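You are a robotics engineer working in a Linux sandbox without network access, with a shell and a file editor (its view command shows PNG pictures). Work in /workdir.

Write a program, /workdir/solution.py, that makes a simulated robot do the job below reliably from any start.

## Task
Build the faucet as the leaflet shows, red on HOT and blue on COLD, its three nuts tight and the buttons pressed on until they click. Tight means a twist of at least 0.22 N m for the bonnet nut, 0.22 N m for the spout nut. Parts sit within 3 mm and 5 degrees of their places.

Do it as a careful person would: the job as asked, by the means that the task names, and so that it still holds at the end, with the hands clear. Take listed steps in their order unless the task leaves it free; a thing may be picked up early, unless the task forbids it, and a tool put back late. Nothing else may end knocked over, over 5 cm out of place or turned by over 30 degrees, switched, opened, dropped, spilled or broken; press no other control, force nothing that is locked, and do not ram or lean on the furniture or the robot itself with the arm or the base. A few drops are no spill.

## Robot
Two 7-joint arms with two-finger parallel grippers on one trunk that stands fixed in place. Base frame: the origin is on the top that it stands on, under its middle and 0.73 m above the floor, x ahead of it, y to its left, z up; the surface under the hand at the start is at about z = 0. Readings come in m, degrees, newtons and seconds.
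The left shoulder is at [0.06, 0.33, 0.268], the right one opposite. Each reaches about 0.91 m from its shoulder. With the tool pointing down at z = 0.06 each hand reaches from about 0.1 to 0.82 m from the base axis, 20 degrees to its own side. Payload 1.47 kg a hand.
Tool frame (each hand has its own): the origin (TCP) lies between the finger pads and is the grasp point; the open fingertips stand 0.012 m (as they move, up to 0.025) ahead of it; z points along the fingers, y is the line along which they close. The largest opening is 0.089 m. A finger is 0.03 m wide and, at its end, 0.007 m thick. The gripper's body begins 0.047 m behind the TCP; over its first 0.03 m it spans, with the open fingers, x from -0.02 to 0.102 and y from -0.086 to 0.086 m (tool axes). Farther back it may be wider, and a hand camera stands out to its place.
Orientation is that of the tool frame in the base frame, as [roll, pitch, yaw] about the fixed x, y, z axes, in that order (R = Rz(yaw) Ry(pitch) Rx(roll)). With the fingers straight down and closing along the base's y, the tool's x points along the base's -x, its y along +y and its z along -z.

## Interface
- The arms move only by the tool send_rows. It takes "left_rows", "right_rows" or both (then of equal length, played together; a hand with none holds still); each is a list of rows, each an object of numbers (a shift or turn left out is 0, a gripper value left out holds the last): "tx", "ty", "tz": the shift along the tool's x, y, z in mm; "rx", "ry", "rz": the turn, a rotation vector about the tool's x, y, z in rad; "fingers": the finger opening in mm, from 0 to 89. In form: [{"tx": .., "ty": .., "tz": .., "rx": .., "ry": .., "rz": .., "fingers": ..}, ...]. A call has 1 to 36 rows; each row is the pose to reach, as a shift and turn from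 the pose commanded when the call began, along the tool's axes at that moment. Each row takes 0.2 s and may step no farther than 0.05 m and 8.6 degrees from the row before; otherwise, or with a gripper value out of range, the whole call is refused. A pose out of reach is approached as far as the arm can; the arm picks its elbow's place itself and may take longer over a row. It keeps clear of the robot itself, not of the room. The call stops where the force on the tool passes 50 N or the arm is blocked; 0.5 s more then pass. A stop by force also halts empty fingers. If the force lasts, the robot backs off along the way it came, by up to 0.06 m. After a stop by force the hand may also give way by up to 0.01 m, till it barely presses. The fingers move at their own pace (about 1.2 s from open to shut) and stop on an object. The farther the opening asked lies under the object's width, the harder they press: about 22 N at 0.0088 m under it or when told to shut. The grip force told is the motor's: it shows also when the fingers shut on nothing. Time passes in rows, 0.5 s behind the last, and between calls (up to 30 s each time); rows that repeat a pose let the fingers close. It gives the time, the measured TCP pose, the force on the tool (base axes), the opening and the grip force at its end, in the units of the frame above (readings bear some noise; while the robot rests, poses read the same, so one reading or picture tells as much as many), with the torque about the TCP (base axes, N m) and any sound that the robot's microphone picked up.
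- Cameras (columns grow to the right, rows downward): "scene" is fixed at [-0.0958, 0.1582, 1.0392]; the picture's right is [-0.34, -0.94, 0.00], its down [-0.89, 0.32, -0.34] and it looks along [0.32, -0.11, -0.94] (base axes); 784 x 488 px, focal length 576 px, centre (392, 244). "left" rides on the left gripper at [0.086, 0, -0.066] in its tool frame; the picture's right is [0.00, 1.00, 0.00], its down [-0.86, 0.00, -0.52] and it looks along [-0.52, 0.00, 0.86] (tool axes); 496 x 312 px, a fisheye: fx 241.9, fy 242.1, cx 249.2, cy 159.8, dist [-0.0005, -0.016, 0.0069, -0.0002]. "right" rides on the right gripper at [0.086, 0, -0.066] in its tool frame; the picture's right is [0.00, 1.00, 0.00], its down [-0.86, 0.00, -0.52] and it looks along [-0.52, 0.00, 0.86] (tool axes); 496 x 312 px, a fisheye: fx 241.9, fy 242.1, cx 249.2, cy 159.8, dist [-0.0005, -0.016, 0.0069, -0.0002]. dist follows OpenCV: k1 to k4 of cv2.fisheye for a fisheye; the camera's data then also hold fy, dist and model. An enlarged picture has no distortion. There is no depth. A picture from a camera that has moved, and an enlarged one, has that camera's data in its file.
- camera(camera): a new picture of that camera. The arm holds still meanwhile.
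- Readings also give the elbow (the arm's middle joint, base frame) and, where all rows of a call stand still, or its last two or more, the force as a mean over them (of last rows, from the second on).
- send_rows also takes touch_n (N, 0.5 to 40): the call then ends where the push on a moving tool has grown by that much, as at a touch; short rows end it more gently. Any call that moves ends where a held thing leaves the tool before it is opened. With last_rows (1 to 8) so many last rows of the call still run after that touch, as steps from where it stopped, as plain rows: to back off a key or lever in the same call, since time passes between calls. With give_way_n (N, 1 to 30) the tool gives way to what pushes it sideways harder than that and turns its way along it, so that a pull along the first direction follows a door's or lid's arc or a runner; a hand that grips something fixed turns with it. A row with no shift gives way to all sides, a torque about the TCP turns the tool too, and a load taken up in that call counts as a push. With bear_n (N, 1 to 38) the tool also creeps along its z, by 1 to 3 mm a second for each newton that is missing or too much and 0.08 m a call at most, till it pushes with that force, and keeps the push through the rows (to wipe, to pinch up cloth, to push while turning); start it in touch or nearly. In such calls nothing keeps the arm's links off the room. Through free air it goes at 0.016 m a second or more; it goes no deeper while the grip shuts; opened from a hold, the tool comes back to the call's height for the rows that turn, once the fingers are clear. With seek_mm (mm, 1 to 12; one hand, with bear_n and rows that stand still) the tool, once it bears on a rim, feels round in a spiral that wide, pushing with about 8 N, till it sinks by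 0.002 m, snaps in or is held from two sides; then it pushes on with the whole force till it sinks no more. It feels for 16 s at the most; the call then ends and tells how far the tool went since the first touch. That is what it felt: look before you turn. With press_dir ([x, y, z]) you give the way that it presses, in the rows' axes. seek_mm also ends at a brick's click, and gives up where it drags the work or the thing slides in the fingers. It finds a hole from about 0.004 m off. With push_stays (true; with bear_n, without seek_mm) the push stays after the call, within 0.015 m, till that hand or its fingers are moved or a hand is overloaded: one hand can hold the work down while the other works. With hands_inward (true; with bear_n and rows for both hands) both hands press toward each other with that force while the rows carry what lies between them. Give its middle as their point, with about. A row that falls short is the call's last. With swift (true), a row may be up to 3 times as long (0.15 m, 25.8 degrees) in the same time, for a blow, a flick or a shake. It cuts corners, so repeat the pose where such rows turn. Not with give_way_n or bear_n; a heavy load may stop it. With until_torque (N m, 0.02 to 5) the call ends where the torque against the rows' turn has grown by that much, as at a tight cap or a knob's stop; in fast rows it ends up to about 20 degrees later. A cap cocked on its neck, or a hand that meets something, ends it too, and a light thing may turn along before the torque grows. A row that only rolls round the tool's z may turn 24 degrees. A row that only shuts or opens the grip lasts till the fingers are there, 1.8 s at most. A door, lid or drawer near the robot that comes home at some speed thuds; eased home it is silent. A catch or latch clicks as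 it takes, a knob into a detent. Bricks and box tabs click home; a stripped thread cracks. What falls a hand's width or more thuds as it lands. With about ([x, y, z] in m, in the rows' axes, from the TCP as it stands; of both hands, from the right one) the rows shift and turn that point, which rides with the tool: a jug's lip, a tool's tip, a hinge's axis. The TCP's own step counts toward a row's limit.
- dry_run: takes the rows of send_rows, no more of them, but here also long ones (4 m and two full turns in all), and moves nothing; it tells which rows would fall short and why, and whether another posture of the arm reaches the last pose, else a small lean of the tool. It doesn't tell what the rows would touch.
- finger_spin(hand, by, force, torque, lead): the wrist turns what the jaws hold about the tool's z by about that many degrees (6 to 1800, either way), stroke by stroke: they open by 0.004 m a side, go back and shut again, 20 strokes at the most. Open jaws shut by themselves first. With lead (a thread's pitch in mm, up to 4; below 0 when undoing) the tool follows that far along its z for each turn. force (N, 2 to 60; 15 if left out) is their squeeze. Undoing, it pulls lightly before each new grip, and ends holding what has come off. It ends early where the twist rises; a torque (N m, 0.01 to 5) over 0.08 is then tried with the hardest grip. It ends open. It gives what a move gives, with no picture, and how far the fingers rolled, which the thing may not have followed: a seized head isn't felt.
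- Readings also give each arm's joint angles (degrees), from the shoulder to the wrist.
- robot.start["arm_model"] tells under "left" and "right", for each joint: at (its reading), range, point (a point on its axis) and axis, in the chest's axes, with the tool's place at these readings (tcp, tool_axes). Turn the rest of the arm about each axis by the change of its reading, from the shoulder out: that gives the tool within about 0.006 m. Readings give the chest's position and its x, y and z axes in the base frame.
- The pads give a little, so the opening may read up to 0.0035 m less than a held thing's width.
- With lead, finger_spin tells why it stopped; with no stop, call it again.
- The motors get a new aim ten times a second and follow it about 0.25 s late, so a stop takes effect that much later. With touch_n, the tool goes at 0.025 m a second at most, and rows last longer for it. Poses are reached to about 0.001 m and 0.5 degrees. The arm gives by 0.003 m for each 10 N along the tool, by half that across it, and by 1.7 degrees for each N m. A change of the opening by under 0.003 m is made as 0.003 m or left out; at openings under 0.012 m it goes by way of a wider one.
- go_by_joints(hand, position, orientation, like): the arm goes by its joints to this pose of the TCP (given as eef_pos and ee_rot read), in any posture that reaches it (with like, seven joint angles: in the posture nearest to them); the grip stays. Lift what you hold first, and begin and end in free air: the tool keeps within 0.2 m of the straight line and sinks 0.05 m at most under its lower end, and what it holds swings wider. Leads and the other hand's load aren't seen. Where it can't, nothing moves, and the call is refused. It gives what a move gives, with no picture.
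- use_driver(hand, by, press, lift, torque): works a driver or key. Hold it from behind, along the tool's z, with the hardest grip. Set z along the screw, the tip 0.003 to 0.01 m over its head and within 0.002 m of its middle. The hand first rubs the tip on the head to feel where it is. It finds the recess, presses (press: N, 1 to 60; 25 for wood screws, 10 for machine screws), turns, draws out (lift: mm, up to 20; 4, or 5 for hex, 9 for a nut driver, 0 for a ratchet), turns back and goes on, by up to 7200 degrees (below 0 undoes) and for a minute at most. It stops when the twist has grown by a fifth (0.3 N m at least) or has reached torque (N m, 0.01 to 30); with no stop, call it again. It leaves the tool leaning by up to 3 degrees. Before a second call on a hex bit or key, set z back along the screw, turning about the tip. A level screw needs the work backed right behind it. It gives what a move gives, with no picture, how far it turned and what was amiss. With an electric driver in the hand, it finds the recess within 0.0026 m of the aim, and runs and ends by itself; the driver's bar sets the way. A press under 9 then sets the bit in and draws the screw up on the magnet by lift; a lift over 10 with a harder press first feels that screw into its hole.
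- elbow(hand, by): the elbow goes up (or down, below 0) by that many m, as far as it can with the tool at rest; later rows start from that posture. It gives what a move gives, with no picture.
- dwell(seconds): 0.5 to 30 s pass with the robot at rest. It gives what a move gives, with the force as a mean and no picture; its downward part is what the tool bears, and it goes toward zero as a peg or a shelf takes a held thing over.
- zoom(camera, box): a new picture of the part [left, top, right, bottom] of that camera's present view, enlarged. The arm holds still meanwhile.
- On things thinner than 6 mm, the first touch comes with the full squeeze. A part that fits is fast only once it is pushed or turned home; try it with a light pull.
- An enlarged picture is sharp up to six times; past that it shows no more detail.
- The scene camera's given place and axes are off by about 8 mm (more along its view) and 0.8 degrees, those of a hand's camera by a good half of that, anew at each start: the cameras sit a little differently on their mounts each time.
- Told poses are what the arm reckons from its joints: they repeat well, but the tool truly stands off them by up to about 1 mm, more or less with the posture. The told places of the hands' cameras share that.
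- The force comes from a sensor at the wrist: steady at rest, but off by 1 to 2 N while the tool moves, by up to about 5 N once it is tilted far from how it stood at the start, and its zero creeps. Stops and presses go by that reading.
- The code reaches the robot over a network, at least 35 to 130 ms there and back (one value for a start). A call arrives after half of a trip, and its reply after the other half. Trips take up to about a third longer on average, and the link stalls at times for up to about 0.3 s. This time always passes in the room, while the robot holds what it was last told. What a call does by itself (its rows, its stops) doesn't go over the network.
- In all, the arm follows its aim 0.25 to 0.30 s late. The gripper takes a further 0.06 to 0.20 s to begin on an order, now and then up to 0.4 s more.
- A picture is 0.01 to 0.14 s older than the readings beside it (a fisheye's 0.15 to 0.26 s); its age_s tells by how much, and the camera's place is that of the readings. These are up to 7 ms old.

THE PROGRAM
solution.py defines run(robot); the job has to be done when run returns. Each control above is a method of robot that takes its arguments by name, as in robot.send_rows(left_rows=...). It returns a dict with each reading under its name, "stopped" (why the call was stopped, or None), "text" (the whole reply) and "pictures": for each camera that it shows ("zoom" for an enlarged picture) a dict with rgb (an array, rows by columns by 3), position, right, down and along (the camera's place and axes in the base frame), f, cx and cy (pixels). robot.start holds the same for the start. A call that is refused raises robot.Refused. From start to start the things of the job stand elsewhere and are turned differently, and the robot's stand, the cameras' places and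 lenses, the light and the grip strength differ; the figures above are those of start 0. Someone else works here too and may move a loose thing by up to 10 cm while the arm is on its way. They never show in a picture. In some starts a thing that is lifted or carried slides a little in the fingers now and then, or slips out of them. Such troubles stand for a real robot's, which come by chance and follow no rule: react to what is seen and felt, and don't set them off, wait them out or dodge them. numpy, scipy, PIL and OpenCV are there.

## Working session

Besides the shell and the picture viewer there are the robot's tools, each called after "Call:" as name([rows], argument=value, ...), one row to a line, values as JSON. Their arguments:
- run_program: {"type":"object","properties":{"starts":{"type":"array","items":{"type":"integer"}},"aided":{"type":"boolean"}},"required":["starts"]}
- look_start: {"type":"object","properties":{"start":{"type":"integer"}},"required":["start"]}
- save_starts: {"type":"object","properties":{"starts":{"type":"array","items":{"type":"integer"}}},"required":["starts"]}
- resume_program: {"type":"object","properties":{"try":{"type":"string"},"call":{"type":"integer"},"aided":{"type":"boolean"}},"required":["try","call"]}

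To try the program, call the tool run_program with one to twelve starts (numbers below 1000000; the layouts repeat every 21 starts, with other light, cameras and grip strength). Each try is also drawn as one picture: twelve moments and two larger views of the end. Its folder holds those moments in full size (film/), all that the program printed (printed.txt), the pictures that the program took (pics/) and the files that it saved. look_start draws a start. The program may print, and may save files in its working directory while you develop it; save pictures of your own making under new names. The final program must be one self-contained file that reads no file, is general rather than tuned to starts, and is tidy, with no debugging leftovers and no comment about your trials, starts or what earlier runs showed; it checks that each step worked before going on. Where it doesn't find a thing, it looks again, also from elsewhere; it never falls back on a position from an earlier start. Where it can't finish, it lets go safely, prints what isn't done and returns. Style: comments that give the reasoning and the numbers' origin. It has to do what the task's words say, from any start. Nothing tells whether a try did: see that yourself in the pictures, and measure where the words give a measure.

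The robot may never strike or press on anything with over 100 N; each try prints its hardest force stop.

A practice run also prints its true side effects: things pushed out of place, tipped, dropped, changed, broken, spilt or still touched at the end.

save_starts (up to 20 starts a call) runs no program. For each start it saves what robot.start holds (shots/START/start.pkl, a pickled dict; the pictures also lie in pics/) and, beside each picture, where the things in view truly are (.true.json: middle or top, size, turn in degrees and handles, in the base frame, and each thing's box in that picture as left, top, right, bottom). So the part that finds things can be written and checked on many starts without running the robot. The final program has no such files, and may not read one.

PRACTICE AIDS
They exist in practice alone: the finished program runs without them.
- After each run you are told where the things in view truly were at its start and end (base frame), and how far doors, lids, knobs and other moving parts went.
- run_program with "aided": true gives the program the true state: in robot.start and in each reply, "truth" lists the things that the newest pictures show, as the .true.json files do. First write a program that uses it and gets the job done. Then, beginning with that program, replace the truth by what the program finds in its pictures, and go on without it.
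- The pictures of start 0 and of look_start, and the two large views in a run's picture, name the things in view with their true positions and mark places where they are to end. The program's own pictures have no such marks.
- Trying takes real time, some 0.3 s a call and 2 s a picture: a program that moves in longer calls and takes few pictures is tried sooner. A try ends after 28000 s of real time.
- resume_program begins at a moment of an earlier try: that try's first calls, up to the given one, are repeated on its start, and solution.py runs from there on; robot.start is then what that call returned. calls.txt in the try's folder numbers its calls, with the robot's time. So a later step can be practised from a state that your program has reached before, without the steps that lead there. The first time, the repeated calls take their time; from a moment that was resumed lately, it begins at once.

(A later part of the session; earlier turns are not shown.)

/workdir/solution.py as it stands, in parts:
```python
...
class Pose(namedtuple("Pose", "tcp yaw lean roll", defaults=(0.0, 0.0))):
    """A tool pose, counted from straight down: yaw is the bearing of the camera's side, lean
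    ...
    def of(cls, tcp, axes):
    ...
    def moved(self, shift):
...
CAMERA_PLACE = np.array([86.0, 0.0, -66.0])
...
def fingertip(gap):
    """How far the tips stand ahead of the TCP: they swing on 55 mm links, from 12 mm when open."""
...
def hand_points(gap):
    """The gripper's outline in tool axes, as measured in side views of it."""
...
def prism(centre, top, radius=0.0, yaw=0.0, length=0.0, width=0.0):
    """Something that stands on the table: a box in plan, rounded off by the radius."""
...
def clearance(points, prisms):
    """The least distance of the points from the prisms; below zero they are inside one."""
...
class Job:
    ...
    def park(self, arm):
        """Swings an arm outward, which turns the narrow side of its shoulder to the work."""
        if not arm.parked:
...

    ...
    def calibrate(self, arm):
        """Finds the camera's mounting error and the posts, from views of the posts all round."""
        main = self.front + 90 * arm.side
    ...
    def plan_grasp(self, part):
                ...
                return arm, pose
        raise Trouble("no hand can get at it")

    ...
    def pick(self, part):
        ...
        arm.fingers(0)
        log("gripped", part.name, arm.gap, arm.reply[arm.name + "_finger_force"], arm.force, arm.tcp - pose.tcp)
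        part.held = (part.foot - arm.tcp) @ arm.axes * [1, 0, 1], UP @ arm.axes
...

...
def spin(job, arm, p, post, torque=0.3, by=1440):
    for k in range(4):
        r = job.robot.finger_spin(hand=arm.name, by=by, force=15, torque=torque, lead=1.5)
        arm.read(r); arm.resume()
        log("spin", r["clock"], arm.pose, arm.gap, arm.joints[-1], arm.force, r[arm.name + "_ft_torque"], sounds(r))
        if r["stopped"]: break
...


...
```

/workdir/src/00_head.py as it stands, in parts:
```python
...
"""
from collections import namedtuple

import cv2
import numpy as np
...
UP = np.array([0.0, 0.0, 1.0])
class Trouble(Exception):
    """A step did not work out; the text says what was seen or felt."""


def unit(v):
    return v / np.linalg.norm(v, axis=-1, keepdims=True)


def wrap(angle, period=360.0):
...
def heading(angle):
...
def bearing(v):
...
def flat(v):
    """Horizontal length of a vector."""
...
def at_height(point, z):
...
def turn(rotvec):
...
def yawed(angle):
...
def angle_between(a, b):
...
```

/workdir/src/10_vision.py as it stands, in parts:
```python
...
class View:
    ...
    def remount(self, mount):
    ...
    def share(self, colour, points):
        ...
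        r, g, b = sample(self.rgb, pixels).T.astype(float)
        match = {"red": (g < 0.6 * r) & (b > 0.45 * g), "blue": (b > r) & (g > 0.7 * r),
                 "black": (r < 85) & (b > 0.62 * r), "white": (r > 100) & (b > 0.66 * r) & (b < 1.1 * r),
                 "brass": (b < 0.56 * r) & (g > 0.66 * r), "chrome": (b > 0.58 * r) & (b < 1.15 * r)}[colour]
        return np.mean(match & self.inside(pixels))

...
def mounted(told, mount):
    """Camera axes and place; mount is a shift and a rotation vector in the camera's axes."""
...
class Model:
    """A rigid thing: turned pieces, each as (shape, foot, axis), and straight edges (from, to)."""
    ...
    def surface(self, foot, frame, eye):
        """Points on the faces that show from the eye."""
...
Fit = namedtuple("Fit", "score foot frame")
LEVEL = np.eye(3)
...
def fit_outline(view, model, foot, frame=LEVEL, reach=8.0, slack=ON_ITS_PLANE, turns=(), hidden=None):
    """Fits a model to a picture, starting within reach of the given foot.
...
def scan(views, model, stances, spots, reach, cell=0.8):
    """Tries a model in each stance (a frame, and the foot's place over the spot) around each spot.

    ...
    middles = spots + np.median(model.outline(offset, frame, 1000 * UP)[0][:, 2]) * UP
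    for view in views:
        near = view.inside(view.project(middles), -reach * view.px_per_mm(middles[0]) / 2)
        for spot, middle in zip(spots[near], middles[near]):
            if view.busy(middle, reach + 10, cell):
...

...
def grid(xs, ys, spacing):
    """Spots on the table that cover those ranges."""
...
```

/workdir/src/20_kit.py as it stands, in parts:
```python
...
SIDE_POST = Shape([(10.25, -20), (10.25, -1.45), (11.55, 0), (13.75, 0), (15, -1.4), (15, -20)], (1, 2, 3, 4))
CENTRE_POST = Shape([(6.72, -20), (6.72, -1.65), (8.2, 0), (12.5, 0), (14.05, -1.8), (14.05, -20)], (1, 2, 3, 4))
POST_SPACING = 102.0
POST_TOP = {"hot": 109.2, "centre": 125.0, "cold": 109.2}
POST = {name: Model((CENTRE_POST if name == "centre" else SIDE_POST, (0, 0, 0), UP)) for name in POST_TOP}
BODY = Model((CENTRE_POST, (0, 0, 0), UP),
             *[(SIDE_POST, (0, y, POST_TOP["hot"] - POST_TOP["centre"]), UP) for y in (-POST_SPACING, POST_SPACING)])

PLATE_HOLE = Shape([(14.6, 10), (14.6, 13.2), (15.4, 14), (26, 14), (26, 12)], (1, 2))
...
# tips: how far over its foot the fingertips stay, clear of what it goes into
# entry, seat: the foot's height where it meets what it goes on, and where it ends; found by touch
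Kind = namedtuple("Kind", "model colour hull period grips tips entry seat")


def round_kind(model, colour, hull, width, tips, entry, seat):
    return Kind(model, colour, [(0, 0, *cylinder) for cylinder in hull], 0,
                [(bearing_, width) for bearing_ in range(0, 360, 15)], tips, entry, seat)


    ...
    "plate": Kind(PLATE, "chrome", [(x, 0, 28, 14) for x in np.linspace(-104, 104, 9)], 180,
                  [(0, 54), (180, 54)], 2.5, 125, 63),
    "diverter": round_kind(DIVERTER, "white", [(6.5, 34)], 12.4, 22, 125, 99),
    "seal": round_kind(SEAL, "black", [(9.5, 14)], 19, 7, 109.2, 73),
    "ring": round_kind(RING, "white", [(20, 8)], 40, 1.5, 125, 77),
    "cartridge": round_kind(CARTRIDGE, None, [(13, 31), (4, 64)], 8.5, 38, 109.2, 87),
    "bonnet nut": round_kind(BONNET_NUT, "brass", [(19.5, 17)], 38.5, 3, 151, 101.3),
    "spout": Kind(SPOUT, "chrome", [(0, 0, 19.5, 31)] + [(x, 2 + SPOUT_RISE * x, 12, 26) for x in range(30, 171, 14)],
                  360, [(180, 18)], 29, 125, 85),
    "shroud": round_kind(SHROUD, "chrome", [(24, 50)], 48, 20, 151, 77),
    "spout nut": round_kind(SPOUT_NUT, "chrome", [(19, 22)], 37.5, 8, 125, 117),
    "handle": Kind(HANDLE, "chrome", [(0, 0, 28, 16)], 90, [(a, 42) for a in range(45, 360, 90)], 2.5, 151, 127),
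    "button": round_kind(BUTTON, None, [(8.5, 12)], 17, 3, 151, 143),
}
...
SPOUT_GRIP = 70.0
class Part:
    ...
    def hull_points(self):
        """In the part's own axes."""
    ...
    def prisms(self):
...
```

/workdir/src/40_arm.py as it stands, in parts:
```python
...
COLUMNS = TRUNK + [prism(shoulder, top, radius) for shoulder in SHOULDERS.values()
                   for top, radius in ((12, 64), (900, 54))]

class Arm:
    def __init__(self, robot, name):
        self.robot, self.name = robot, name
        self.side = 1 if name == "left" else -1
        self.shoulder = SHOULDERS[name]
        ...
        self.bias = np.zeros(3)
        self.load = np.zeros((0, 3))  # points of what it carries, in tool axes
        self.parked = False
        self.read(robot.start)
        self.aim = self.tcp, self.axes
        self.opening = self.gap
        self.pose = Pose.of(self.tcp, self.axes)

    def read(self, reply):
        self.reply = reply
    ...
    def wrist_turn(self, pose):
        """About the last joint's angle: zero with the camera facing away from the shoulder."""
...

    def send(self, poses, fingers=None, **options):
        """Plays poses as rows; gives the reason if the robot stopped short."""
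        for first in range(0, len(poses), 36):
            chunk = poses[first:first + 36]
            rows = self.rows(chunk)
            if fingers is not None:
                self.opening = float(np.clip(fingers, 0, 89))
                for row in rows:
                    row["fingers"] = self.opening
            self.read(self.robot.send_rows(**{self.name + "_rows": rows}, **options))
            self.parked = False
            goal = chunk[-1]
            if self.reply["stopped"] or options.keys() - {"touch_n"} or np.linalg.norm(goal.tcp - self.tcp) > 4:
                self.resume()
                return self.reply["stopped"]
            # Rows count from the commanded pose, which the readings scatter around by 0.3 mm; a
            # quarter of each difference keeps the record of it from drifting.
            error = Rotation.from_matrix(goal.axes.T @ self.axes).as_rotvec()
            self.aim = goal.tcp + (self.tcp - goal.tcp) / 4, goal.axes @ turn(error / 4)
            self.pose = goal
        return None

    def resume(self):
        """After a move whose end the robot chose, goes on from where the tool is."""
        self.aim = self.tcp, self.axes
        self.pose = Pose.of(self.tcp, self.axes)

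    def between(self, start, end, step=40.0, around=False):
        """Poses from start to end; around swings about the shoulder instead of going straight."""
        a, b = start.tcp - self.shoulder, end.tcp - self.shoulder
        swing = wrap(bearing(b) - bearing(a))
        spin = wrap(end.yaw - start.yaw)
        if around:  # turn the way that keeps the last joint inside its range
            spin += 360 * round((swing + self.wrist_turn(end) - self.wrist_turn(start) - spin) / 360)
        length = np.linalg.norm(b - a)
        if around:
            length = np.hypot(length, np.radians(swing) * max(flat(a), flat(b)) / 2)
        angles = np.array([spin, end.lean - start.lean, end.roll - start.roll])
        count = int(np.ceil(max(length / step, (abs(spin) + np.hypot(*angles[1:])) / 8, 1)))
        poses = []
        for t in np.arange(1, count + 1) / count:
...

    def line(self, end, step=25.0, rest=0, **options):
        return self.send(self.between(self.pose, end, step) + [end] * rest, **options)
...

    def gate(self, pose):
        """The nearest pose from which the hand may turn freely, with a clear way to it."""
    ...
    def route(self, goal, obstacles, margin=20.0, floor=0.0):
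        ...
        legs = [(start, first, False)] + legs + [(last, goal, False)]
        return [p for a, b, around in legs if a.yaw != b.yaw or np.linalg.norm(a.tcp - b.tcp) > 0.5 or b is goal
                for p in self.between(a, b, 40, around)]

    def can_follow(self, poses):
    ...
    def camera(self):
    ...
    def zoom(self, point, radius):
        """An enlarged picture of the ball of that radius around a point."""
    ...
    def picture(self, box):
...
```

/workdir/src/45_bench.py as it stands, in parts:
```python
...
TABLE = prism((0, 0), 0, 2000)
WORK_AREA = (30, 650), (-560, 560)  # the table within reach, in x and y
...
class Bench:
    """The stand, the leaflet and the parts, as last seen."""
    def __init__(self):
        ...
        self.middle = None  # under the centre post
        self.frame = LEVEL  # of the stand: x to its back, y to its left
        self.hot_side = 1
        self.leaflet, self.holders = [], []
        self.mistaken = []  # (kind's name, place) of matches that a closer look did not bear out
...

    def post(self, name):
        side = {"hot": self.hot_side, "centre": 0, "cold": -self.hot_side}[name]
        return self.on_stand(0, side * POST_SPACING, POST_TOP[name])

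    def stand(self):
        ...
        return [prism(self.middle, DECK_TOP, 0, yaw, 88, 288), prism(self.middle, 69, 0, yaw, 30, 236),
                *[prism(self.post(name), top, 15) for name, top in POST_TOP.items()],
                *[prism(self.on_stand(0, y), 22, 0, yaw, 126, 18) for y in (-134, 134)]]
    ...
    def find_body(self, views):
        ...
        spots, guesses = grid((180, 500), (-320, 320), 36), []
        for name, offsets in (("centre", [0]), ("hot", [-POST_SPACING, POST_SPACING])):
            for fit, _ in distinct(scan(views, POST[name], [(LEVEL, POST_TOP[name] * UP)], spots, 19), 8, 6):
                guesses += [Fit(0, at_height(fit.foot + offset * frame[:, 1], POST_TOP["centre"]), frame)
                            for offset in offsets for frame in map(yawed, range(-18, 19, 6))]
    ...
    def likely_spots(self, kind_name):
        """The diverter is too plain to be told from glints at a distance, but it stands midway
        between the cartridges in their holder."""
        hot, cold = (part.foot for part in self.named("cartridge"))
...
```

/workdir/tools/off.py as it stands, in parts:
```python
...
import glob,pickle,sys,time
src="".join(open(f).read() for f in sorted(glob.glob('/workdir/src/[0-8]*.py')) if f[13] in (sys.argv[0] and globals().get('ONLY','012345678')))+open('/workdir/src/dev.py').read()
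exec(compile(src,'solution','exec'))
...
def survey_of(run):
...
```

View /workdir/v/a.png

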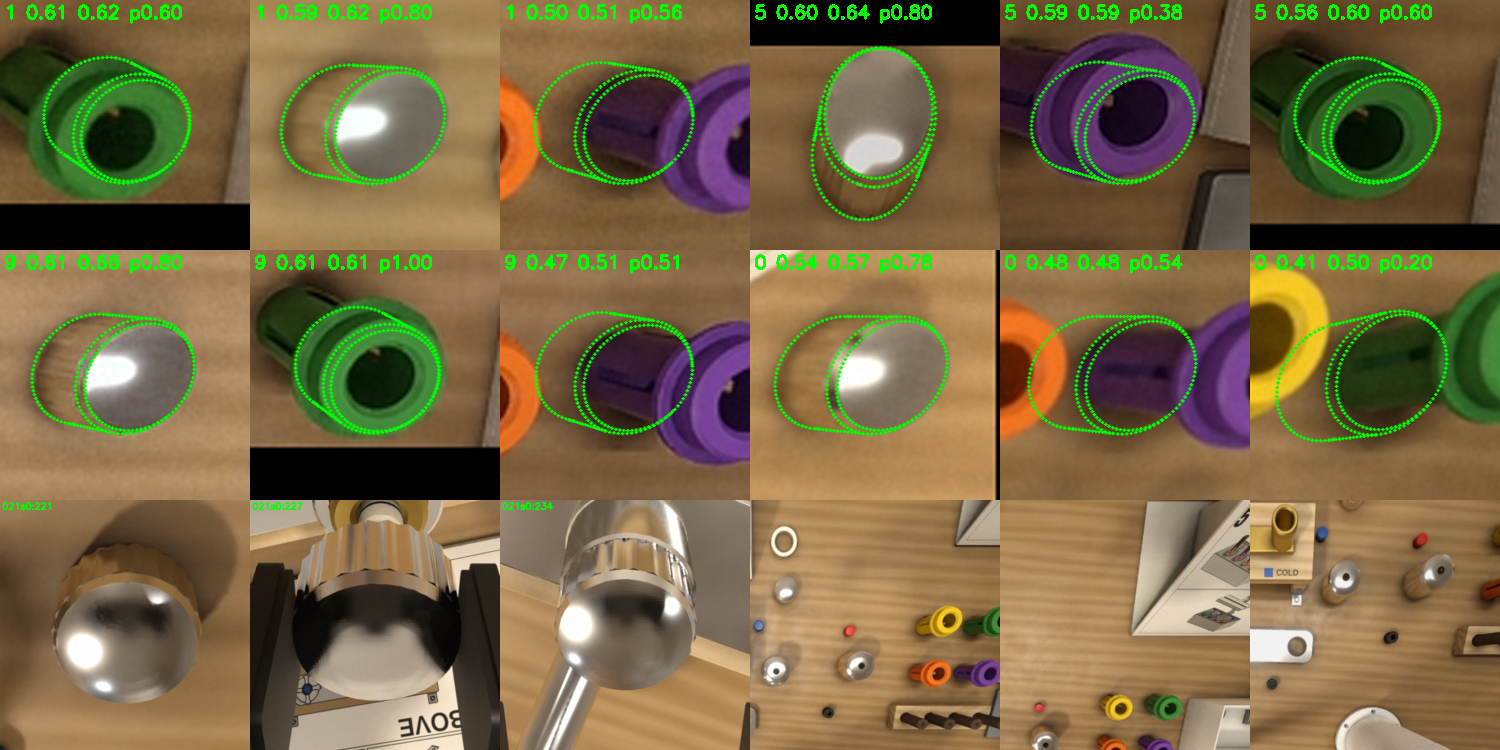

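```bash
cd /workdir && python3 - <<'EOF'
s=open('src/10_vision.py').read()
a=s.index('        match = {"red"'); b=s.index("        return np.mean(match")
s=s[:a]+'''        grey = (g > 0.72 * r) & (g < 1.12 * r) & (b > 0.58 * r) & (b < 1.15 * g)
        match = {"red": (g < 0.6 * r) & (b > 0.45 * g) & (b < 1.3 * g), "blue": (b > r) & (g > 0.75 * r) & (b > g),
                 "black": grey & (r < 85), "white": grey & (r > 100) & (b > 0.66 * r), "chrome": grey,
                 "brass": (b < 0.56 * r) & (g > 0.66 * r) & (g < 1.05 * r)}[colour]
'''+s[b:]
open('src/10_vision.py','w').write(s)

s=open('src/00_head.py').read()
s=s.replace('''    """A step did not work out; the text says what was seen or felt."""
''','''    """A step did not work out; the text says what was seen or felt."""


class Dropped(Trouble):
    """A held part has left the fingers."""
''')
open('src/00_head.py','w').write(s)

s=open('src/40_arm.py').read()
s=s.replace('''        self.load = np.zeros((0, 3))  # points of what it carries, in tool axes
''','''        self.posts = {}  # the tops of the posts as this arm reckons them, by their side of the stand
        self.hold = None
''')
s=s.replace('''        self.opening = self.gap
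        self.pose = Pose.of(self.tcp, self.axes)
''','''        self.pose = Pose.of(self.tcp, self.axes)
        self.home = self.pose, self.joints
''')
s=s.replace('''

class Arm:
''','''
Hold = namedtuple("Hold", "part foot frame width")  # a held part's pose in tool axes


class Arm:
''')
a=s.index("    def send(self"); b=s.index("    def between(self")
s=s[:a]+'''    def send(self, poses, fingers=None, **options):
        """Plays poses as rows; gives the reason if the robot stopped short."""
        for first in range(0, len(poses), 36):
            chunk = poses[first:first + 36]
            rows = self.rows(chunk)
            if fingers is not None:
                rows = [dict(row, fingers=float(np.clip(fingers, 0, 89))) for row in rows]
            self.read(self.robot.send_rows(**{self.name + "_rows": rows}, **options))
            self.parked = False
            goal, stopped = chunk[-1], self.reply["stopped"]
            if stopped or options.keys() - {"touch_n"} or np.linalg.norm(goal.tcp - self.tcp) > 4:
                self.resume()
            else:
                # Rows count from the commanded pose, which the readings scatter around by 0.3 mm; a
                # quarter of each difference keeps the record of it from drifting.
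                error = Rotation.from_matrix(goal.axes.T @ self.axes).as_rotvec()
                self.aim, self.pose = (goal.tcp + (self.tcp - goal.tcp) / 4, goal.axes @ turn(error / 4)), goal
            log_reply(self)
            if self.hold and (self.gap < self.hold.width / 3 or "left the tool" in (stopped or "")):
                raise Dropped("it slipped out of the fingers")
            if stopped:
                return stopped
        return None

    def move(self, poses, **options):
        """As send, for moves that nothing should stop."""
        stopped = self.send(poses, **options)
        if stopped or np.linalg.norm(poses[-1].tcp - self.tcp) > 4:
            raise Trouble(stopped or "the arm fell short of its goal")

    def resume(self):
        """After a move whose end the robot chose, goes on from where the tool is."""
        self.aim = self.tcp, self.axes
        self.pose = Pose.of(self.tcp, self.axes)

    def command(self, control, **arguments):
        """One of the robot's own manoeuvres."""
        self.read(getattr(self.robot, control)(hand=self.name, **arguments))
        self.resume()
        self.parked = False
        log_reply(self)
        return self.reply["stopped"]

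'''+s[b:]
a=s.index("    def line(self"); b=s.index("    def gate(self")
s=s[:a]+'''    def line(self, end, step=25.0, **options):
        """Goes straight to a pose, and comes to rest there."""
        self.move(self.between(self.pose, end, step) + [end], **options)

    def feel(self, end, force, step=4.0):
        """Goes straight towards a pose; tells whether something pushed back with that force first."""
        return bool(self.send(self.between(self.pose, end, step), touch_n=force))

    def fingers(self, opening):
        self.send([self.pose] * 2, fingers=opening)

    def held_pose(self):
        return self.tcp + self.axes @ self.hold.foot, self.axes @ self.hold.frame

    def body(self, pose):
        """Points of the hand, and of what it holds."""
        points = hand_points(self.gap)
        if self.hold:
            points = np.vstack([points, self.hold.foot + self.hold.part.hull_points() @ self.hold.frame.T])
        return pose.tcp + points @ pose.axes.T

'''+s[b:]
s=s.replace('''        return [p for a, b, around in legs if a.yaw != b.yaw or np.linalg.norm(a.tcp - b.tcp) > 0.5 or b is goal
                for p in self.between(a, b, 40, around)]
''','''        return [p for a, b, around in legs if a[1:] != b[1:] or np.linalg.norm(a.tcp - b.tcp) > 0.5
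                for p in self.between(a, b, 30 if self.hold else 40, around)] + [goal]
''')
open('src/40_arm.py','w').write(s)

s=open('src/45_bench.py').read()
s=s.replace('''    def post(self, name):
        side = {"hot": self.hot_side, "centre": 0, "cold": -self.hot_side}[name]
        return self.on_stand(0, side * POST_SPACING, POST_TOP[name])
''','''    def side(self, post):
        """1 for the left post, 0 for the centre one and -1 for the right one."""
        return {"hot": self.hot_side, "centre": 0, "cold": -self.hot_side}[post]

    def post(self, side):
        return self.on_stand(0, side * POST_SPACING, POST_TOP[side])
''')
s=s.replace("*[prism(self.post(name), top, 15) for name, top in POST_TOP.items()]","*[prism(self.post(side), top, 15) for side, top in POST_TOP.items()]")
s=s.replace('''for name, offsets in (("centre", [0]), ("hot", [-POST_SPACING, POST_SPACING])):''','''for side, offsets in ((0, [0]), (1, [-POST_SPACING, POST_SPACING])):''')
s=s.replace("POST[name], [(LEVEL, POST_TOP[name] * UP)]","POST[side], [(LEVEL, POST_TOP[side] * UP)]").replace('POST_TOP["centre"]','POST_TOP[0]')
open('src/45_bench.py','w').write(s)

s=open('src/20_kit.py').read()
s=s.replace('''POST_TOP = {"hot": 109.2, "centre": 125.0, "cold": 109.2}
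POST = {name: Model((CENTRE_POST if name == "centre" else SIDE_POST, (0, 0, 0), UP)) for name in POST_TOP}
BODY = Model((CENTRE_POST, (0, 0, 0), UP),
             *[(SIDE_POST, (0, y, POST_TOP["hot"] - POST_TOP["centre"]), UP) for y in (-POST_SPACING, POST_SPACING)])
''','''POST_TOP = {1: 109.2, 0: 125.0, -1: 109.2}  # left, centre and right
POST = {side: Model((SIDE_POST if side else CENTRE_POST, (0, 0, 0), UP)) for side in POST_TOP}
BODY = Model(*[(SIDE_POST if side else CENTRE_POST, (0, side * POST_SPACING, top - POST_TOP[0]), UP)
               for side, top in POST_TOP.items()])
''')
s=s.replace('''# entry, seat: the foot's height where it meets what it goes on, and where it ends; found by touch
Kind = namedtuple("Kind", "model colour hull period grips tips entry seat")


def round_kind(model, colour, hull, width, tips, entry, seat):
    return Kind(model, colour, [(0, 0, *cylinder) for cylinder in hull], 0,
                [(bearing_, width) for bearing_ in range(0, 360, 15)], tips, entry, seat)
''','''# entry, stop, seat: the foot's height where it meets what it goes on, where the hand can lower it
#     no further, and where it ends up; all found by touch
Kind = namedtuple("Kind", "model colour hull period grips tips entry stop seat")


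def round_kind(model, colour, hull, width, *heights):
    return Kind(model, colour, [(0, 0, *cylinder) for cylinder in hull], 0,
                [(angle, width) for angle in range(0, 360, 15)], *heights)
''')
for a,b in (("2.5, 125, 63)","2.5, 125, 63, 63)"),("22, 125, 99)","22, 125, 103, 99)"),("7, 109.2, 73)","7, 109.2, 102.2, 73)"),("1.5, 125, 77)","1.5, 133, 77, 77)"),
  ("38, 109.2, 87)","38, 109.2, 87, 87)"),("3, 151, 101.3)","3, 151, 108, 101.3)"),("29, 125, 85)","29, 133, 85, 85)"),("20, 151, 77)","20, 151, 77, 77)"),("8, 125, 117)","8, 133, 124, 117)"),
  ("2.5, 151, 127)","2.5, 151, 127, 127)"),("3, 151, 143)","3, 151, 146, 143)")):
    assert a in s,a
    s=s.replace(a,b)
open('src/20_kit.py','w').write(s)
EOF
cat > src/50_job.py <<'EOF'


# ---------------------------------------------------------------- the job

# Where a hand's camera takes overviews from (y on its own side), 390 mm up: each covers about
# 330 x 660 mm of the table, in two enlarged halves.
STATIONS = [(200, 130), (335, 230), (470, 330), (470, 110)]
HALVES = [(75, 0, 265, 190), (233, 0, 423, 190)]
NUT_TORQUE = 0.32  # N m: the 0.22 asked for, with a margin for the wrist sensor's drift
THREAD_PITCH = 1.5

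Grasp = namedtuple("Grasp", "arm angle lean width")  # angle as in Kind.grips


class Job:
    def __init__(self, robot):
        self.robot = robot
        self.arms = Arm(robot, "left"), Arm(robot, "right")
        self.bench = Bench()

    # ---- getting about

    def travel(self, arm, goal, margin=20.0, floor=0.0, **options):
        def route():
            return arm.route(goal, [TABLE] + self.bench.things(), margin, floor)

        if not arm.can_follow(route()):
            self.unwind(arm)
            if not arm.can_follow(route()):
                raise Trouble("the arm finds no way there")
        arm.move(route(), **options)

    def unwind(self, arm):
        """The elbow's place depends on the way the arm came; this restores its first posture."""
        log("unwind", arm.name, arm.joints)
        pose, joints = arm.home
        arm.send(arm.between(arm.pose, arm.pose.at_height(max(arm.tcp[2], 330))))
        try:
            arm.command("go_by_joints", position=(at_height(pose.tcp, 380) / 1000).tolist(), like=joints.tolist(),
                        orientation=Rotation.from_matrix(pose.axes).as_euler("xyz", degrees=True).tolist())
        except self.robot.Refused as refusal:
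            raise Trouble(str(refusal)) from refusal

    def park(self, arm):
        """Swings an arm outward, which turns the narrow side of its shoulder to the work."""
        if not arm.parked:
            out = 60.0 * arm.side
            self.travel(arm, Pose(at_height(arm.shoulder + 410 * heading(out), 380), out - 90 * arm.side), 40, 380)
            arm.parked = True

    def make_room(self, arm):
        for other in self.arms:
            if other is not arm:
                self.park(other)

    def go(self, arm, goal, **options):
        self.make_room(arm)
        self.travel(arm, goal, **options)

    # ---- looking

    def overview(self, arm, station):
        pose = Pose(np.zeros(3), 0, 17)  # the lean brings the camera's view down past the fingers
        self.go(arm, pose.moved([station[0], station[1] * arm.side, 390] - pose.axes @ CAMERA_PLACE), fingers=89)
        views = [arm.picture(box) for box in HALVES]
        for view in views:
            keep("survey", arm.name, view)
        return views

    def survey(self):
        sights = [(arm, view) for arm in self.arms for station in STATIONS for view in self.overview(arm, station)]
        if not self.bench.find_body([view for _, view in sights]):
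            sights += [(arm, view) for arm in self.arms[::-1] for x in (270, 400) for view in self.overview(arm, (x, 30))]
        views = [view for _, view in sights]
        if self.bench.middle is None and not self.bench.find_body(views):
            raise Trouble("the faucet's body is not to be seen")
        self.bench.find_leaflet(views)
        for arm in self.arms[::-1]:
            self.calibrate(arm)
        for arm, view in sights:
            view.remount(arm.mount)
        self.bench.read_labels(views)
        self.bench.find_parts(views)

    def working_yaw(self, arm):
        """At the stand the camera faces along it, away from the arm: clear of spout and leaflet."""
        return bearing(self.bench.frame[:, 0]) - 90 * arm.side

    def calibrate(self, arm):
        """Finds the camera's mounting error and the posts, from views of the posts all round."""
        sides, sights = list(POST_TOP), []
        arm.posts = {side: self.bench.post(side) for side in sides}
        first = np.concatenate([arm.mount] + [arm.posts[side][:2] for side in sides])

        def errors(x):
            # Each in units of a sight's error, 0.2 mm: the mount is told to 5 mm and 0.008 rad.
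            out = [x[:3] / 25, x[3:6] / 0.04, (x[6:] - first[6:]) / 200]
            for side, told, seen in sights:
                axes, eye = mounted(told, x[:6])
                miss = axes @ (at_height(x[6 + 2 * sides.index(side):], POST_TOP[side]) - eye) - seen
                out.append(miss - 0.6 * unit(seen) * (miss @ unit(seen)))  # depth is the weaker measure
            return np.concatenate(out)

        for over, swing, z, targets in ((0, 80, 275, sides), (0, 80, 175, [0]), (0, -70, 175, [0]), (0, 0, 175, [0]),
                                        (arm.side, 0, 175, [arm.side]), (-arm.side, 0, 175, [-arm.side])):
            self.go(arm, Pose(at_height(arm.posts[over], z), self.working_yaw(arm) + swing * arm.side))
            doubt = 10 if sights else 18
            for side in targets:
                view = arm.zoom(arm.posts[side], 17 + doubt)
                fit = fit_outline(view, POST[side], arm.posts[side], reach=doubt, slack=np.diag([20, 20, 6]))
                if fit.score > 0.45:
                    sights.append((side, view.told, view.axes @ (fit.foot - view.eye)))
            result = least_squares(errors, first, x_scale=[1, 1, 1, 0.005, 0.005, 0.005] + [1] * 6)
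            arm.mount = result.x[:6]
            arm.posts = {side: at_height(result.x[6 + 2 * k:], POST_TOP[side]) for k, side in enumerate(sides)}
        across = arm.posts[1] - arm.posts[-1]
        log("mount", arm.name, arm.mount * [1, 1, 1, 1000, 1000, 1000], arm.posts, len(sights), np.std(result.fun[12:]))
        if len(sights) < 6 or abs(flat(across) - 2 * POST_SPACING) > 3:
            raise Trouble("the pictures of the posts do not agree")
        self.bench.middle, self.bench.frame = at_height(arm.posts[0], 0), yawed(bearing(across) - 90)

    def find(self, part, near):
        """Looks for a part that is not where it was, from the nearest station outward."""
        stations = sorted(((arm, station) for arm in self.arms for station in STATIONS),
                          key=lambda s: flat(near - [s[1][0], s[1][1] * s[0].side, 0]))
        floors = {0.0, HOLDER_FLOOR * (part.kind_name in ("cartridge", "diverter")), REST_FLOOR * (part.kind_name == "spout")}
        views = []
        for arm, station in stations:
            views += self.overview(arm, station)
            found = self.bench.sightings(part, views[-2:], grid(*WORK_AREA, 36), [(LEVEL, max(floors) * UP)])
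            log("find", part.name, station, [(round(fit.score, 2), fit.foot) for fit in found[:3]])
            if found and found[0].score > 0.5:
                part.foot, part.frame = found[0].foot, found[0].frame
                return
        raise Trouble("it is nowhere to be seen")

    def look_closely(self, arm, part):
        """Measures a loose part afresh; tells how far it stands from where it was thought to."""
        model, period = part.kind.model, part.kind.period
        view = arm.zoom(part.foot + part.height / 2 * part.axis, max(part.radius, part.height / 3) + 14 + period / 12)
        stances = [(yawed(angle) @ part.frame, 0 * UP) for angle in (np.arange(-12, 13, 3) if period else [0])]
        fit = Fit(0.0, part.foot, part.frame)
        for rough, _ in scan([view], model, stances, np.array([part.foot]), 12, 0.5):
            fit = fit_outline(view, model, rough.foot, rough.frame, 2, turns=[UP] * bool(period))
        paint = view.share(part.colour, model.surface(fit.foot, fit.frame, view.eye))
        keep("look", part.kind_name, view, part.foot, part.frame)
        log("look", part.name, fit.score, "paint", paint, fit.foot, "off", fit.foot - part.foot, "yaw", bearing(fit.frame[:, 0]), part.yaw)
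        if fit.score < 0.33 or paint < 0.12:
            self.bench.mistaken.append((part.kind_name, part.foot))
            part.last_place, part.foot = part.foot, None
            raise Trouble("it is not where it was seen")
        shift, part.foot, part.frame = flat(fit.foot - part.foot), fit.foot, fit.frame
        return shift

    def look_in_hand(self, arm):
        """The held part's pose as the camera sees it. The jaws leave it free to slide along their
        faces, and to swivel about their line."""
        part, (foot, frame) = arm.hold.part, arm.held_pose()
        view = arm.zoom(foot + part.height / 2 * frame[:, 2], max(part.radius, part.height / 2) + 10)

        def hidden(points):
            local = (points - arm.tcp) @ arm.axes
            at_edge = local + ((15 - local[:, :1]) / (86 - local[:, :1])).clip(0) * (CAMERA_PLACE - local)
            return (abs(local[:, 1]) > arm.gap / 2 + 1.5) & (at_edge[:, 2] < fingertip(arm.gap) + 1)

        fit = fit_outline(view, part.kind.model, foot, frame, 6, np.diag([3, 0.5, 3]) @ arm.axes.T, [arm.axes[:, 1]], hidden)
        seen = Fit(fit.score, (fit.foot - arm.tcp) @ arm.axes, arm.axes.T @ fit.frame)
        keep("hand", part.kind_name, view, arm.tcp, arm.axes, arm.gap, arm.hold[1:], truth_of(part))
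        log("in hand", part.name, fit.score, "shift", seen.foot - arm.hold.foot, "tilt", angle_between(seen.frame[:, 2], arm.hold.frame[:, 2]), "gap", arm.gap, true_hold(arm))
        return seen

    # ---- picking up

    def grasp_pose(self, part, grasp):
        """The tool on the part, with the fingertips' lower corner clear of the table."""
        pose = Pose(part.foot + part.frame[:, 0] * SPOUT_GRIP * (part.kind_name == "spout"), part.yaw + grasp.angle, grasp.lean)
        tips = max(part.kind.tips, 1.5 + 15 * abs(np.sin(np.radians(grasp.lean))))
        return pose.moved(tips * UP - fingertip(grasp.width) * pose.axes[:, 2])

    def hover(self, pose):
        """Over a grasp, high enough for the camera to see the part's surroundings."""
        return pose.at_height(max(pose.tcp[2] + 65, 105))

    def grasps(self, part):
        """The ways to take a part that leave room for the hand, the easiest first."""
        things, top, options = self.bench.things(without=part), part.foot + part.height * part.axis, []
        for arm, (angle, width), lean in product(self.arms, part.kind.grips, (0, 8, -8, 16, -16, 24, -24)):
            grasp = Grasp(arm, angle, lean, width)
            pose = self.grasp_pose(part, grasp)
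            hover = self.hover(pose)
            strain = max(arm.strain(pose), arm.strain(hover))
            if strain > 0:
                continue
            points = pose.tcp + hand_points(width + 12) @ pose.axes.T
            room = min(clearance(points, things), clearance(points, COLUMNS) - 4)
            eye = hover.tcp + hover.axes @ CAMERA_PLACE
            sight = clearance(top + np.linspace(0.1, 1, 12)[:, None] * (eye - top), things + COLUMNS)
            if room > 1.5:
                # In degrees of lean, roughly: room for the fingers and for the camera's view count most.
                cost = (abs(lean) + 2 * max(0, 12 - room) + 1.5 * np.clip(part.radius - sight, 0, 20)
                        + 0.2 * max(0, strain + 30) + 0.02 * abs(arm.wrist_turn(pose))
                        + 0.015 * flat(pose.tcp - arm.shoulder) + 3 * arm.parked)
                options.append((cost, grasp))
        chosen = []
        for _, grasp in sorted(options, key=lambda option: option[0]):
            if not any(grasp.arm is other.arm and abs(wrap(grasp.angle - other.angle)) < 40
                       and abs(grasp.lean - other.lean) < 12 for other in chosen):
                chosen.append(grasp)
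        return chosen

    def plan_grasp(self, part):
        grasps = self.grasps(part)[:8]
        for attempt in range(2):
            for grasp in grasps:
                arm, pose = grasp.arm, self.grasp_pose(part, grasp)
                self.make_room(arm)
                if arm.can_follow(arm.route(self.hover(pose), [TABLE] + self.bench.things()) + [pose]):
                    log("plan", part.name, arm.name, pose, grasps.index(grasp))
                    return grasp
            if grasps and not attempt:
                self.make_room(grasps[0].arm)
                self.unwind(grasps[0].arm)
        raise Trouble("no hand can get at it")

    def draw_out(self, part):
        """Hooks a corner of the shut fingers into the plate's middle hole, and slides the plate away
        from the stand until there is room for a finger behind it."""
        start, others = part.foot, self.bench.things(without=part) + COLUMNS
        away = bearing(-self.bench.frame[:, 0] * np.sign((self.bench.middle - start) @ self.bench.frame[:, 0]))
        moves = []
        for distance, swing in product(range(20, 91, 10), range(-45, 46, 15)):
            part.foot = start + distance * heading(away + swing)
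            room = clearance(part.foot + (part.hull_points() * [1, 1, 0]) @ part.frame.T, others)
            if room > 6 and any(grasp.lean == 0 for grasp in self.grasps(part)):
                moves.append((distance + 0.3 * abs(swing) - 2 * min(room, 20), away + swing, distance))
        part.foot = start
        if not moves:
            raise Trouble("there is no room to slide it clear of the stand")
        _, direction, distance = min(moves)

        def hook(yaw, lean):
            """The low corner goes 5 mm into the hole, 6 mm off its middle, where it fits with play."""
            pose = Pose(part.foot + 9 * UP - 6 * np.sign(lean) * heading(yaw), yaw, lean)
            return pose.moved(-pose.axes @ [-15 * np.sign(lean), 0, fingertip(0)])

        def cost(arm, yaw, lean):
            pose = hook(yaw, lean)
            room = clearance(pose.tcp + hand_points(0) @ pose.axes.T, others)
            strain = max(arm.strain(p) for p in (pose, self.hover(pose), pose.moved(distance * heading(direction))))
            return 10 * max(0, 10 - room) + max(0, strain + 30) + 0.2 * abs(wrap(yaw - direction, 180)) + abs(lean) / 2

        arm, yaw, lean = min(((arm, direction + swing + 180 * (lean > 0), lean) for arm in self.arms
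                              for swing in (0, 20, -20, 40, -40) for lean in (25, 33, -25)), key=lambda way: cost(*way))
        log("draw out", arm.name, yaw, lean, direction, distance, cost(arm, yaw, lean))
        self.go(arm, self.hover(hook(yaw, lean)), fingers=40)
        self.look_closely(arm, part)
        pose = hook(yaw, lean)
        arm.line(self.hover(pose), fingers=0)
        arm.feel(pose, 6)
        log("hooked", arm.tcp - pose.tcp, arm.force)
        arm.feel(arm.pose.moved((distance + 4) * heading(direction)), 12)
        log("drawn", arm.tcp - pose.tcp, arm.force)
        part.foot = part.foot + at_height(arm.tcp - pose.tcp, 0) - 4 * heading(direction)
        arm.line(arm.pose.moved(-3 * heading(direction)))
        arm.line(self.hover(arm.pose), fingers=40)

    def pick(self, part):
        if part.kind_name == "plate" and (clearance(part.foot + part.hull_points() @ part.frame.T, self.bench.stand()) < 3
                                          or not any(abs(grasp.lean) < 10 for grasp in self.grasps(part))):
            self.draw_out(part)
        for _ in range(3):
            grasp = self.plan_grasp(part)
            arm = grasp.arm
            self.go(arm, self.hover(self.grasp_pose(part, grasp)), fingers=grasp.width + 12)
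            if self.look_closely(arm, part) < 5:
                break
        pose = self.grasp_pose(part, grasp)
        arm.line(pose.at_height(max(pose.tcp[2] + 30, part.prisms()[0][2] + 35)))
        if arm.feel(pose, 8) and arm.tcp[2] > pose.tcp[2] + 2:
            raise Trouble("the fingers met something on the way down")
        arm.fingers(0)
        log("gripped", part.name, arm.gap, arm.reply[arm.name + "_finger_force"], arm.force, arm.tcp - pose.tcp)
        if not grasp.width - 5.5 < arm.gap < grasp.width + 4:
            arm.fingers(grasp.width + 12)
            raise Trouble("the fingers did not close on it")
        # The jaws centre the part between them, and square it to their faces.
        arm.hold = Hold(part, (part.foot - arm.tcp) @ arm.axes * [1, 0, 1], pose.axes.T @ part.frame, grasp.width)
        part.last_place, part.foot = part.foot, None
        self.look_in_hand(arm)
        arm.line(pose.moved(30 * UP), 6)
        return arm

    # ---- fitting

    def holding_at(self, arm, foot, yaw):
        """The pose that stands the held part upright there."""
        axes = yawed(yaw) @ arm.hold.frame.T
        return Pose.of(foot - axes @ arm.hold.foot, axes)

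    def fitting_yaw(self, arm, place):
        """The part's turn on its post: square to the stand, and the easiest for the arm."""
        part = arm.hold.part
        square = bearing(self.bench.frame[:, 0]) + {"plate": 90, "spout": 180}.get(part.kind_name, 0)
        things = self.bench.things()

        def cost(yaw):
            pose = self.holding_at(arm, at_height(place, part.kind.stop), yaw)
            points = hand_points(arm.hold.width + 8)
            room = clearance(pose.tcp + points[points[:, 2] < -15] @ pose.axes.T, things + COLUMNS)
            return abs(wrap(pose.yaw - self.working_yaw(arm))) + 50 * max(0, arm.strain(pose) + 5) + 20 * max(0, 10 - room)

        return min(square + np.arange(0, 360, part.kind.period or 5), key=cost)

    def lower(self, arm):
        """Brings the held part over its post and down as far as the hand can take it."""
        part = arm.hold.part
        kind, place = part.kind, arm.posts[self.bench.side(part.post)]
        yaw = self.fitting_yaw(arm, place)
        self.go(arm, self.holding_at(arm, at_height(place, kind.entry + 15), yaw))
        self.look_in_hand(arm)
        arm.line(self.holding_at(arm, at_height(place, kind.entry + 4), yaw), 6)
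        goal = self.holding_at(arm, at_height(place, kind.stop - 1), yaw)
        for attempt in range(3):
            # The spout hangs far out from the grip, where a harder push would swivel it.
            arm.feel(arm.pose.at_height(goal.tcp[2]), 3 if part.kind_name == "spout" else 6, 1.5)
            log("lowered", part.name, arm.held_pose()[0] - at_height(place, 0), "force", arm.force)
            if arm.held_pose()[0][2] < kind.stop + 2 or attempt == 2:
                break
            arm.send([arm.pose] * 2, bear_n=8, seek_mm=4)
            log("sought", part.name, arm.held_pose()[0] - at_height(place, 0), "force", arm.force)
        if arm.held_pose()[0][2] > kind.entry - 4 and part.kind_name != "button":
            raise Trouble("it does not go onto its post")

    def let_go(self, arm):
        part, width = arm.hold.part, arm.hold.width
        part.foot, part.frame = arm.held_pose()
        arm.hold = None
        arm.fingers(width + 8)

    def tighten(self, arm, part):
        for _ in range(5):  # a call makes two to three of the four and a half turns
            stopped = arm.command("finger_spin", by=1440, force=15, torque=NUT_TORQUE, lead=THREAD_PITCH)
            log("spin", arm.pose, arm.gap, arm.reply[arm.name + "_ft_torque"])
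            if stopped:
                return
        raise Trouble("it turns on without getting tight")

    def press(self, arm, part):
        place = arm.posts[self.bench.side(part.post)]
        top = part.foot[2] + part.height + fingertip(0)
        arm.line(arm.pose.moved(25 * UP))
        pose = Pose(at_height(place, top + 8), arm.pose.yaw)
        arm.line(pose, fingers=0)
        arm.fingers(0)
        arm.feel(pose.moved(-20 * UP), 3, 1)
        log("touch", arm.tcp[2] - fingertip(0) - 12, arm.gap, arm.force)
        arm.send([arm.pose] * 12, bear_n=35)
        log("pressed", arm.tcp[2] - fingertip(0) - 12, arm.force)

    def confirm(self, arm, part):
        """Looks whether the part sits at its seat."""
        kind, place = part.kind, arm.posts[self.bench.side(part.post)]
        arm.line(arm.pose.at_height(max(arm.tcp[2] + 40, 185)), fingers=max(arm.gap, 45))
        view = arm.zoom(at_height(place, kind.seat + 0.7 * part.height), 32 + kind.period / 12)
        frame = yawed(part.yaw)
        fit = max((fit_outline(view, kind.model, at_height(place, z), frame, 2, np.diag([0.5, 0.5, 4]), [UP] * bool(kind.period))
                   for z in np.arange(kind.seat, kind.stop + 12, 4)), key=lambda fit: fit.score)
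        keep("after", part.kind_name, view, place, frame, arm.tcp, arm.axes, arm.gap, truth_of(part))
        log("after", part.name, fit.score, fit.foot - at_height(place, kind.seat), "yaw", bearing(fit.frame[:, 0]), "paint", view.share(part.colour, kind.model.surface(fit.foot, fit.frame, view.eye)), truth_of(part))
        part.foot, part.frame, part.done = at_height(place, kind.seat), frame, True

    def fit(self, part):
        if part.foot is None:
            self.find(part, part.last_place if part.last_place is not None else self.bench.middle)
        arm = self.pick(part)
        self.lower(arm)
        if part.kind_name.endswith("nut"):
            part.foot, part.frame = arm.held_pose()
            arm.hold = None
            self.tighten(arm, part)
            arm.fingers(part.kind.grips[0][1] + 12)
        else:
            self.let_go(arm)
        if part.kind_name == "button":
            self.press(arm, part)
        self.confirm(arm, part)

    def recover(self, part, trouble):
        """Frees the hand after a step went wrong, so that the part can be taken afresh."""
        for arm in self.arms:
            if arm.hold:
                part.last_place = arm.held_pose()[0]
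                if isinstance(trouble, Dropped):
                    log("DROPPED", part.name, part.last_place, arm.pose)
                    arm.hold = None
                    self.robot.dwell(seconds=2)
                    keep_scene(self, arm, part)
                else:
                    raise trouble

    def build(self):
        self.survey()
        for part in self.bench.parts:
            for attempt in range(5):
                try:
                    self.fit(part)
                    break
                except Trouble as trouble:
                    print(part.name + ":", trouble)
                    self.recover(part, trouble)
            if not part.done:
                raise Trouble("the " + part.name + " could not be fitted")
EOF
cat > src/90_run.py <<'EOF'


def run(robot):
    job = Job(robot)
    try:
        job.build()
    except Trouble as trouble:
        print("Giving up:", trouble)
    for arm in job.arms:
        job.park(arm)
    missing = [part.name for part in job.bench.parts if not part.done]
    print("Not done: " + ", ".join(missing) if missing else "The faucet is built.")
EOF
python3 - <<'EOF'
s=open('/workdir/src/00_head.py').read()
s=s.replace("from collections import namedtuple\n","from collections import namedtuple\nfrom itertools import product\n")
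open('/workdir/src/00_head.py','w').write(s)
s=open('/workdir/src/20_kit.py').read()
s=s.replace("        self.frame = LEVEL\n        self.done","        self.frame = LEVEL\n        self.last_place = None\n        self.done")
open('/workdir/src/20_kit.py','w').write(s)
EOF
cat > src/dev.py <<'EOF'


import pickle, os, time
np.set_printoptions(precision=1, suppress=True, linewidth=250)
DEV = dict(calls=0, truth={}, clock=0.0)
def fmt(a):
    if isinstance(a, (float, np.floating)): return "%.2f" % a
    if isinstance(a, (tuple, list)): return "(" + " ".join(fmt(x) for x in a) + ")"
    if isinstance(a, dict): return " ".join(str(k) + "=" + fmt(x) for k, x in a.items())
    return str(a)
def log(*a): print("[%d %.0fs]" % (DEV["calls"], DEV["clock"]), *[fmt(x) for x in a], flush=True)
def sounds(r):
    known = ("clock", "left", "right", "chest")
    return [l[:330] for l in r["text"].split("\n") if not l.startswith(known) and "grown by" not in l and l.strip()]
def log_reply(arm):
    s = sounds(arm.reply)
    extra = {k: v for k, v in arm.reply.items() if not k.startswith(("left", "right", "chest")) and k not in ("clock", "stopped", "text", "pictures", "truth")}
    if s or extra: log("   reply", s, extra)
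TRUE_NAME = {"plate": "cover plate", "diverter": "spray diverter", "ring": "bearing ring", "spout": "swivel spout", "seal": "valve seal", "shroud": "valve shroud", "handle": "cross handle"}
def truths(part):
    n = TRUE_NAME.get(part.kind_name, part.name if part.kind_name in ("cartridge", "button") else part.kind_name)
    return [t for t in DEV.get("latest", []) if t["name"] == n]
def truth_of(part): return [(np.array(t["centre"]) * 1000, t["foot_top_z"][0] * 1000, t["yaw"], t["tilt"]) for t in truths(part)]
def true_hold(arm):
    T = truth_of(arm.hold.part)
    if not T: return ""
    foot, frame = arm.held_pose(); c = foot + frame @ ([83, 0, 41.5] if arm.hold.part.kind_name == "spout" else [0, 0, arm.hold.part.height / 2])
    t = min(T, key=lambda t: np.linalg.norm(t[0] - c))
    return "TRUE shift %s tilt %s" % ((t[0] - c) @ arm.axes, t[3])
class Counting:
    def __init__(self, robot): self.r = robot; self.start = robot.start; self.Refused = robot.Refused
    def __getattr__(self, name):
        def call(**kw):
            DEV["calls"] += 1; out = getattr(self.r, name)(**kw)
            if out.get("truth"): DEV["latest"] = out["truth"]
            DEV["clock"] = out.get("clock", DEV["clock"])
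            return out
        return call
def keep(tag, kind, view, *rest):
    d = dict(view.__dict__); d.pop("fields"); d["rgb"] = cv2.imencode(".png", view.rgb[..., ::-1])[1]
    with open("kept.pkl", "ab") as f: pickle.dump((DEV["calls"], tag, kind, d, rest), f)
def keep_scene(job, arm, part):
    job.robot.camera(camera="scene"); log("FELL", part.name, truth_of(part))
def save_state(job):
    st = dict(bench={k: v for k, v in job.bench.__dict__.items() if k != "parts"}, parts=[{k: v for k, v in p.__dict__.items() if k != "kind"} for p in job.bench.parts],
              arms=[dict(mount=a.mount, parked=a.parked, posts=a.posts, lens=a.lens, home=(tuple(a.home[0]), a.home[1])) for a in job.arms], calls=DEV["calls"])
    pickle.dump(st, open("state_%d.pkl" % DEV["calls"], "wb"))
def resumed(robot, path):
    robot = Counting(robot); st = pickle.load(open(path, "rb"))
    robot.start = dict(robot.dwell(seconds=0.5), pictures=pickle.load(open("/workdir/shots/0/start.pkl", "rb"))["pictures"])
    job = Job(robot); job.bench.__dict__.update(st["bench"]); DEV["calls"] += st["calls"]
    for p, d in zip(job.bench.parts, st["parts"]): p.__dict__.update(d)
    for a, d in zip(job.arms, st["arms"]): a.__dict__.update(d); a.home = Pose(*a.home[0]), a.home[1]
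    return job
EOF
cat > src/dev_run.py <<'EOF'


_run, _fit = run, Job.fit
def fit(self, part):
    save_state(self); log("=====", part.name); return _fit(self, part)
Job.fit = fit
def run(robot): _run(Counting(robot))
EOF
cat > tools/build.sh <<'EOF'
#!/bin/bash
# build.sh [dev run file]  (no argument: final program)
cd /workdir
if [ -n "$1" ]; then cat src/[0-9]*.py src/dev.py src/$1.py > solution.py; else cat src/[0-9]*.py | python3 tools/strip_log.py > solution.py; fi
python3 -c "import ast;ast.parse(open('solution.py').read())"
EOF
cat > tools/strip_log.py <<'EOF'
import sys,re
out=[l for l in sys.stdin.read().split('\n') if not re.match(r'\s*(log|log_reply|keep|keep_scene|keep_all)\(',l)]
sys.stdout.write('\n'.join(out))
EOF
sed -i 's/^        for view in views:\n            keep("survey".*//' src/50_job.py
python3 - <<'EOF'
s=open('/workdir/src/50_job.py').read()
s=s.replace('''        for view in views:
            keep("survey", arm.name, view)
''','''        keep_all("survey", arm.name, views)
''')
open('/workdir/src/50_job.py','w').write(s)
open('/workdir/src/dev.py','a').write('''def keep_all(tag, kind, views):
    for v in views: keep(tag, kind, v)
''')
EOF
cat > tools/t10.py <<'EOF'
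exec(open('/workdir/tools/off.py').read())
class Fake:
    start=pickle.load(open('/workdir/shots/0/start.pkl','rb'))
for run in SURVEYS:
    job=Job(Fake); job.bench=b=bench_of(run); K,T=survey_of(run); out=[]; t=time.time()
    for p in b.parts:
        g=job.grasps(p)
        if p.kind_name=='plate': out.append('plate clear %.0f'%clearance(p.foot+p.hull_points()@p.frame.T,b.stand()))
        if not g: out.append(p.name+' NONE')
        elif g[0].lean: out.append('%s %s %d (%d)'%(p.name,g[0].arm.name[0],g[0].lean,len(g)))
        p.foot=None
    print(run,'%.0fs'%(time.time()-t),out)
EOF
tools/build.sh dev_run && python3 tools/t10.py
```

```text
023_start0 4s ['plate clear 39', 'diverter l -8 (1)', 'hot seal r -8 (28)', 'cold seal r -8 (11)', 'ring r -16 (4)', 'cold cartridge l -16 (10)', 'cold button r -8 (7)']
023_start1 3s ['plate clear -10', 'plate NONE', 'diverter NONE', 'hot seal r -8 (14)', 'cold seal r -24 (8)', 'hot cartridge l -16 (8)', 'cold cartridge l -24 (3)', 'cold bonnet nut l -8 (21)', 'hot shroud r -24 (7)', 'cold handle NONE']
023_start2 4s ['plate clear -20', 'diverter l -8 (8)', 'hot seal r -24 (2)', 'cold seal r -8 (13)', 'cold cartridge l -8 (16)']
023_start4 3s ['plate clear 42', 'diverter NONE', 'hot seal r -24 (7)', 'cold seal r 8 (4)', 'hot cartridge l -16 (10)', 'cold cartridge l -24 (1)', 'cold bonnet nut l -8 (15)', 'hot shroud r -8 (23)']
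024_start3 4s ['plate clear 28', 'diverter l -8 (4)', 'hot seal r -8 (21)', 'cold seal r -24 (7)', 'hot cartridge l -8 (28)', 'cold cartridge l -8 (12)', 'hot handle l 8 (4)']
024_start5 4s ['plate clear -0', 'plate l 8 (3)', 'diverter NONE', 'hot seal r -8 (14)', 'cold seal r -16 (5)', 'hot cartridge l -16 (10)', 'cold cartridge l -16 (9)', 'hot shroud r -8 (20)', 'cold handle l -8 (6)', 'cold button r -8 (13)']
024_start7 4s ['plate clear 15', 'diverter l -8 (8)', 'hot seal r -24 (10)', 'cold seal r -16 (10)', 'cold cartridge l -16 (10)', 'cold shroud r -8 (12)']
024_start9 3s ['plate clear -4', 'plate NONE', 'diverter NONE', 'hot seal r -24 (8)', 'cold seal r -8 (19)', 'hot cartridge l -16 (11)', 'cold cartridge l -24 (5)', 'hot bonnet nut l -8 (9)', 'cold shroud r -16 (7)']
024_start11 4s ['plate clear 30', 'diverter l -8 (8)', 'hot seal r -8 (29)', 'cold seal r -8 (22)', 'cold cartridge l -16 (11)']
024_start13 4s ['plate clear 14', 'cold seal r -16 (11)', 'cold cartridge l -8 (28)', 'cold shroud r -16 (9)', 'cold handle l 16 (10)']
024_start15 4s ['plate clear 28', 'diverter l -8 (8)', 'hot seal r -8 (15)', 'cold seal r -16 (12)', 'cold cartridge l -16 (10)']
024_start17 4s ['plate clear -2', 'diverter l -8 (12)', 'hot seal r -8 (20)', 'cold cartridge l -8 (12)', 'cold shroud r -24 (8)']
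```

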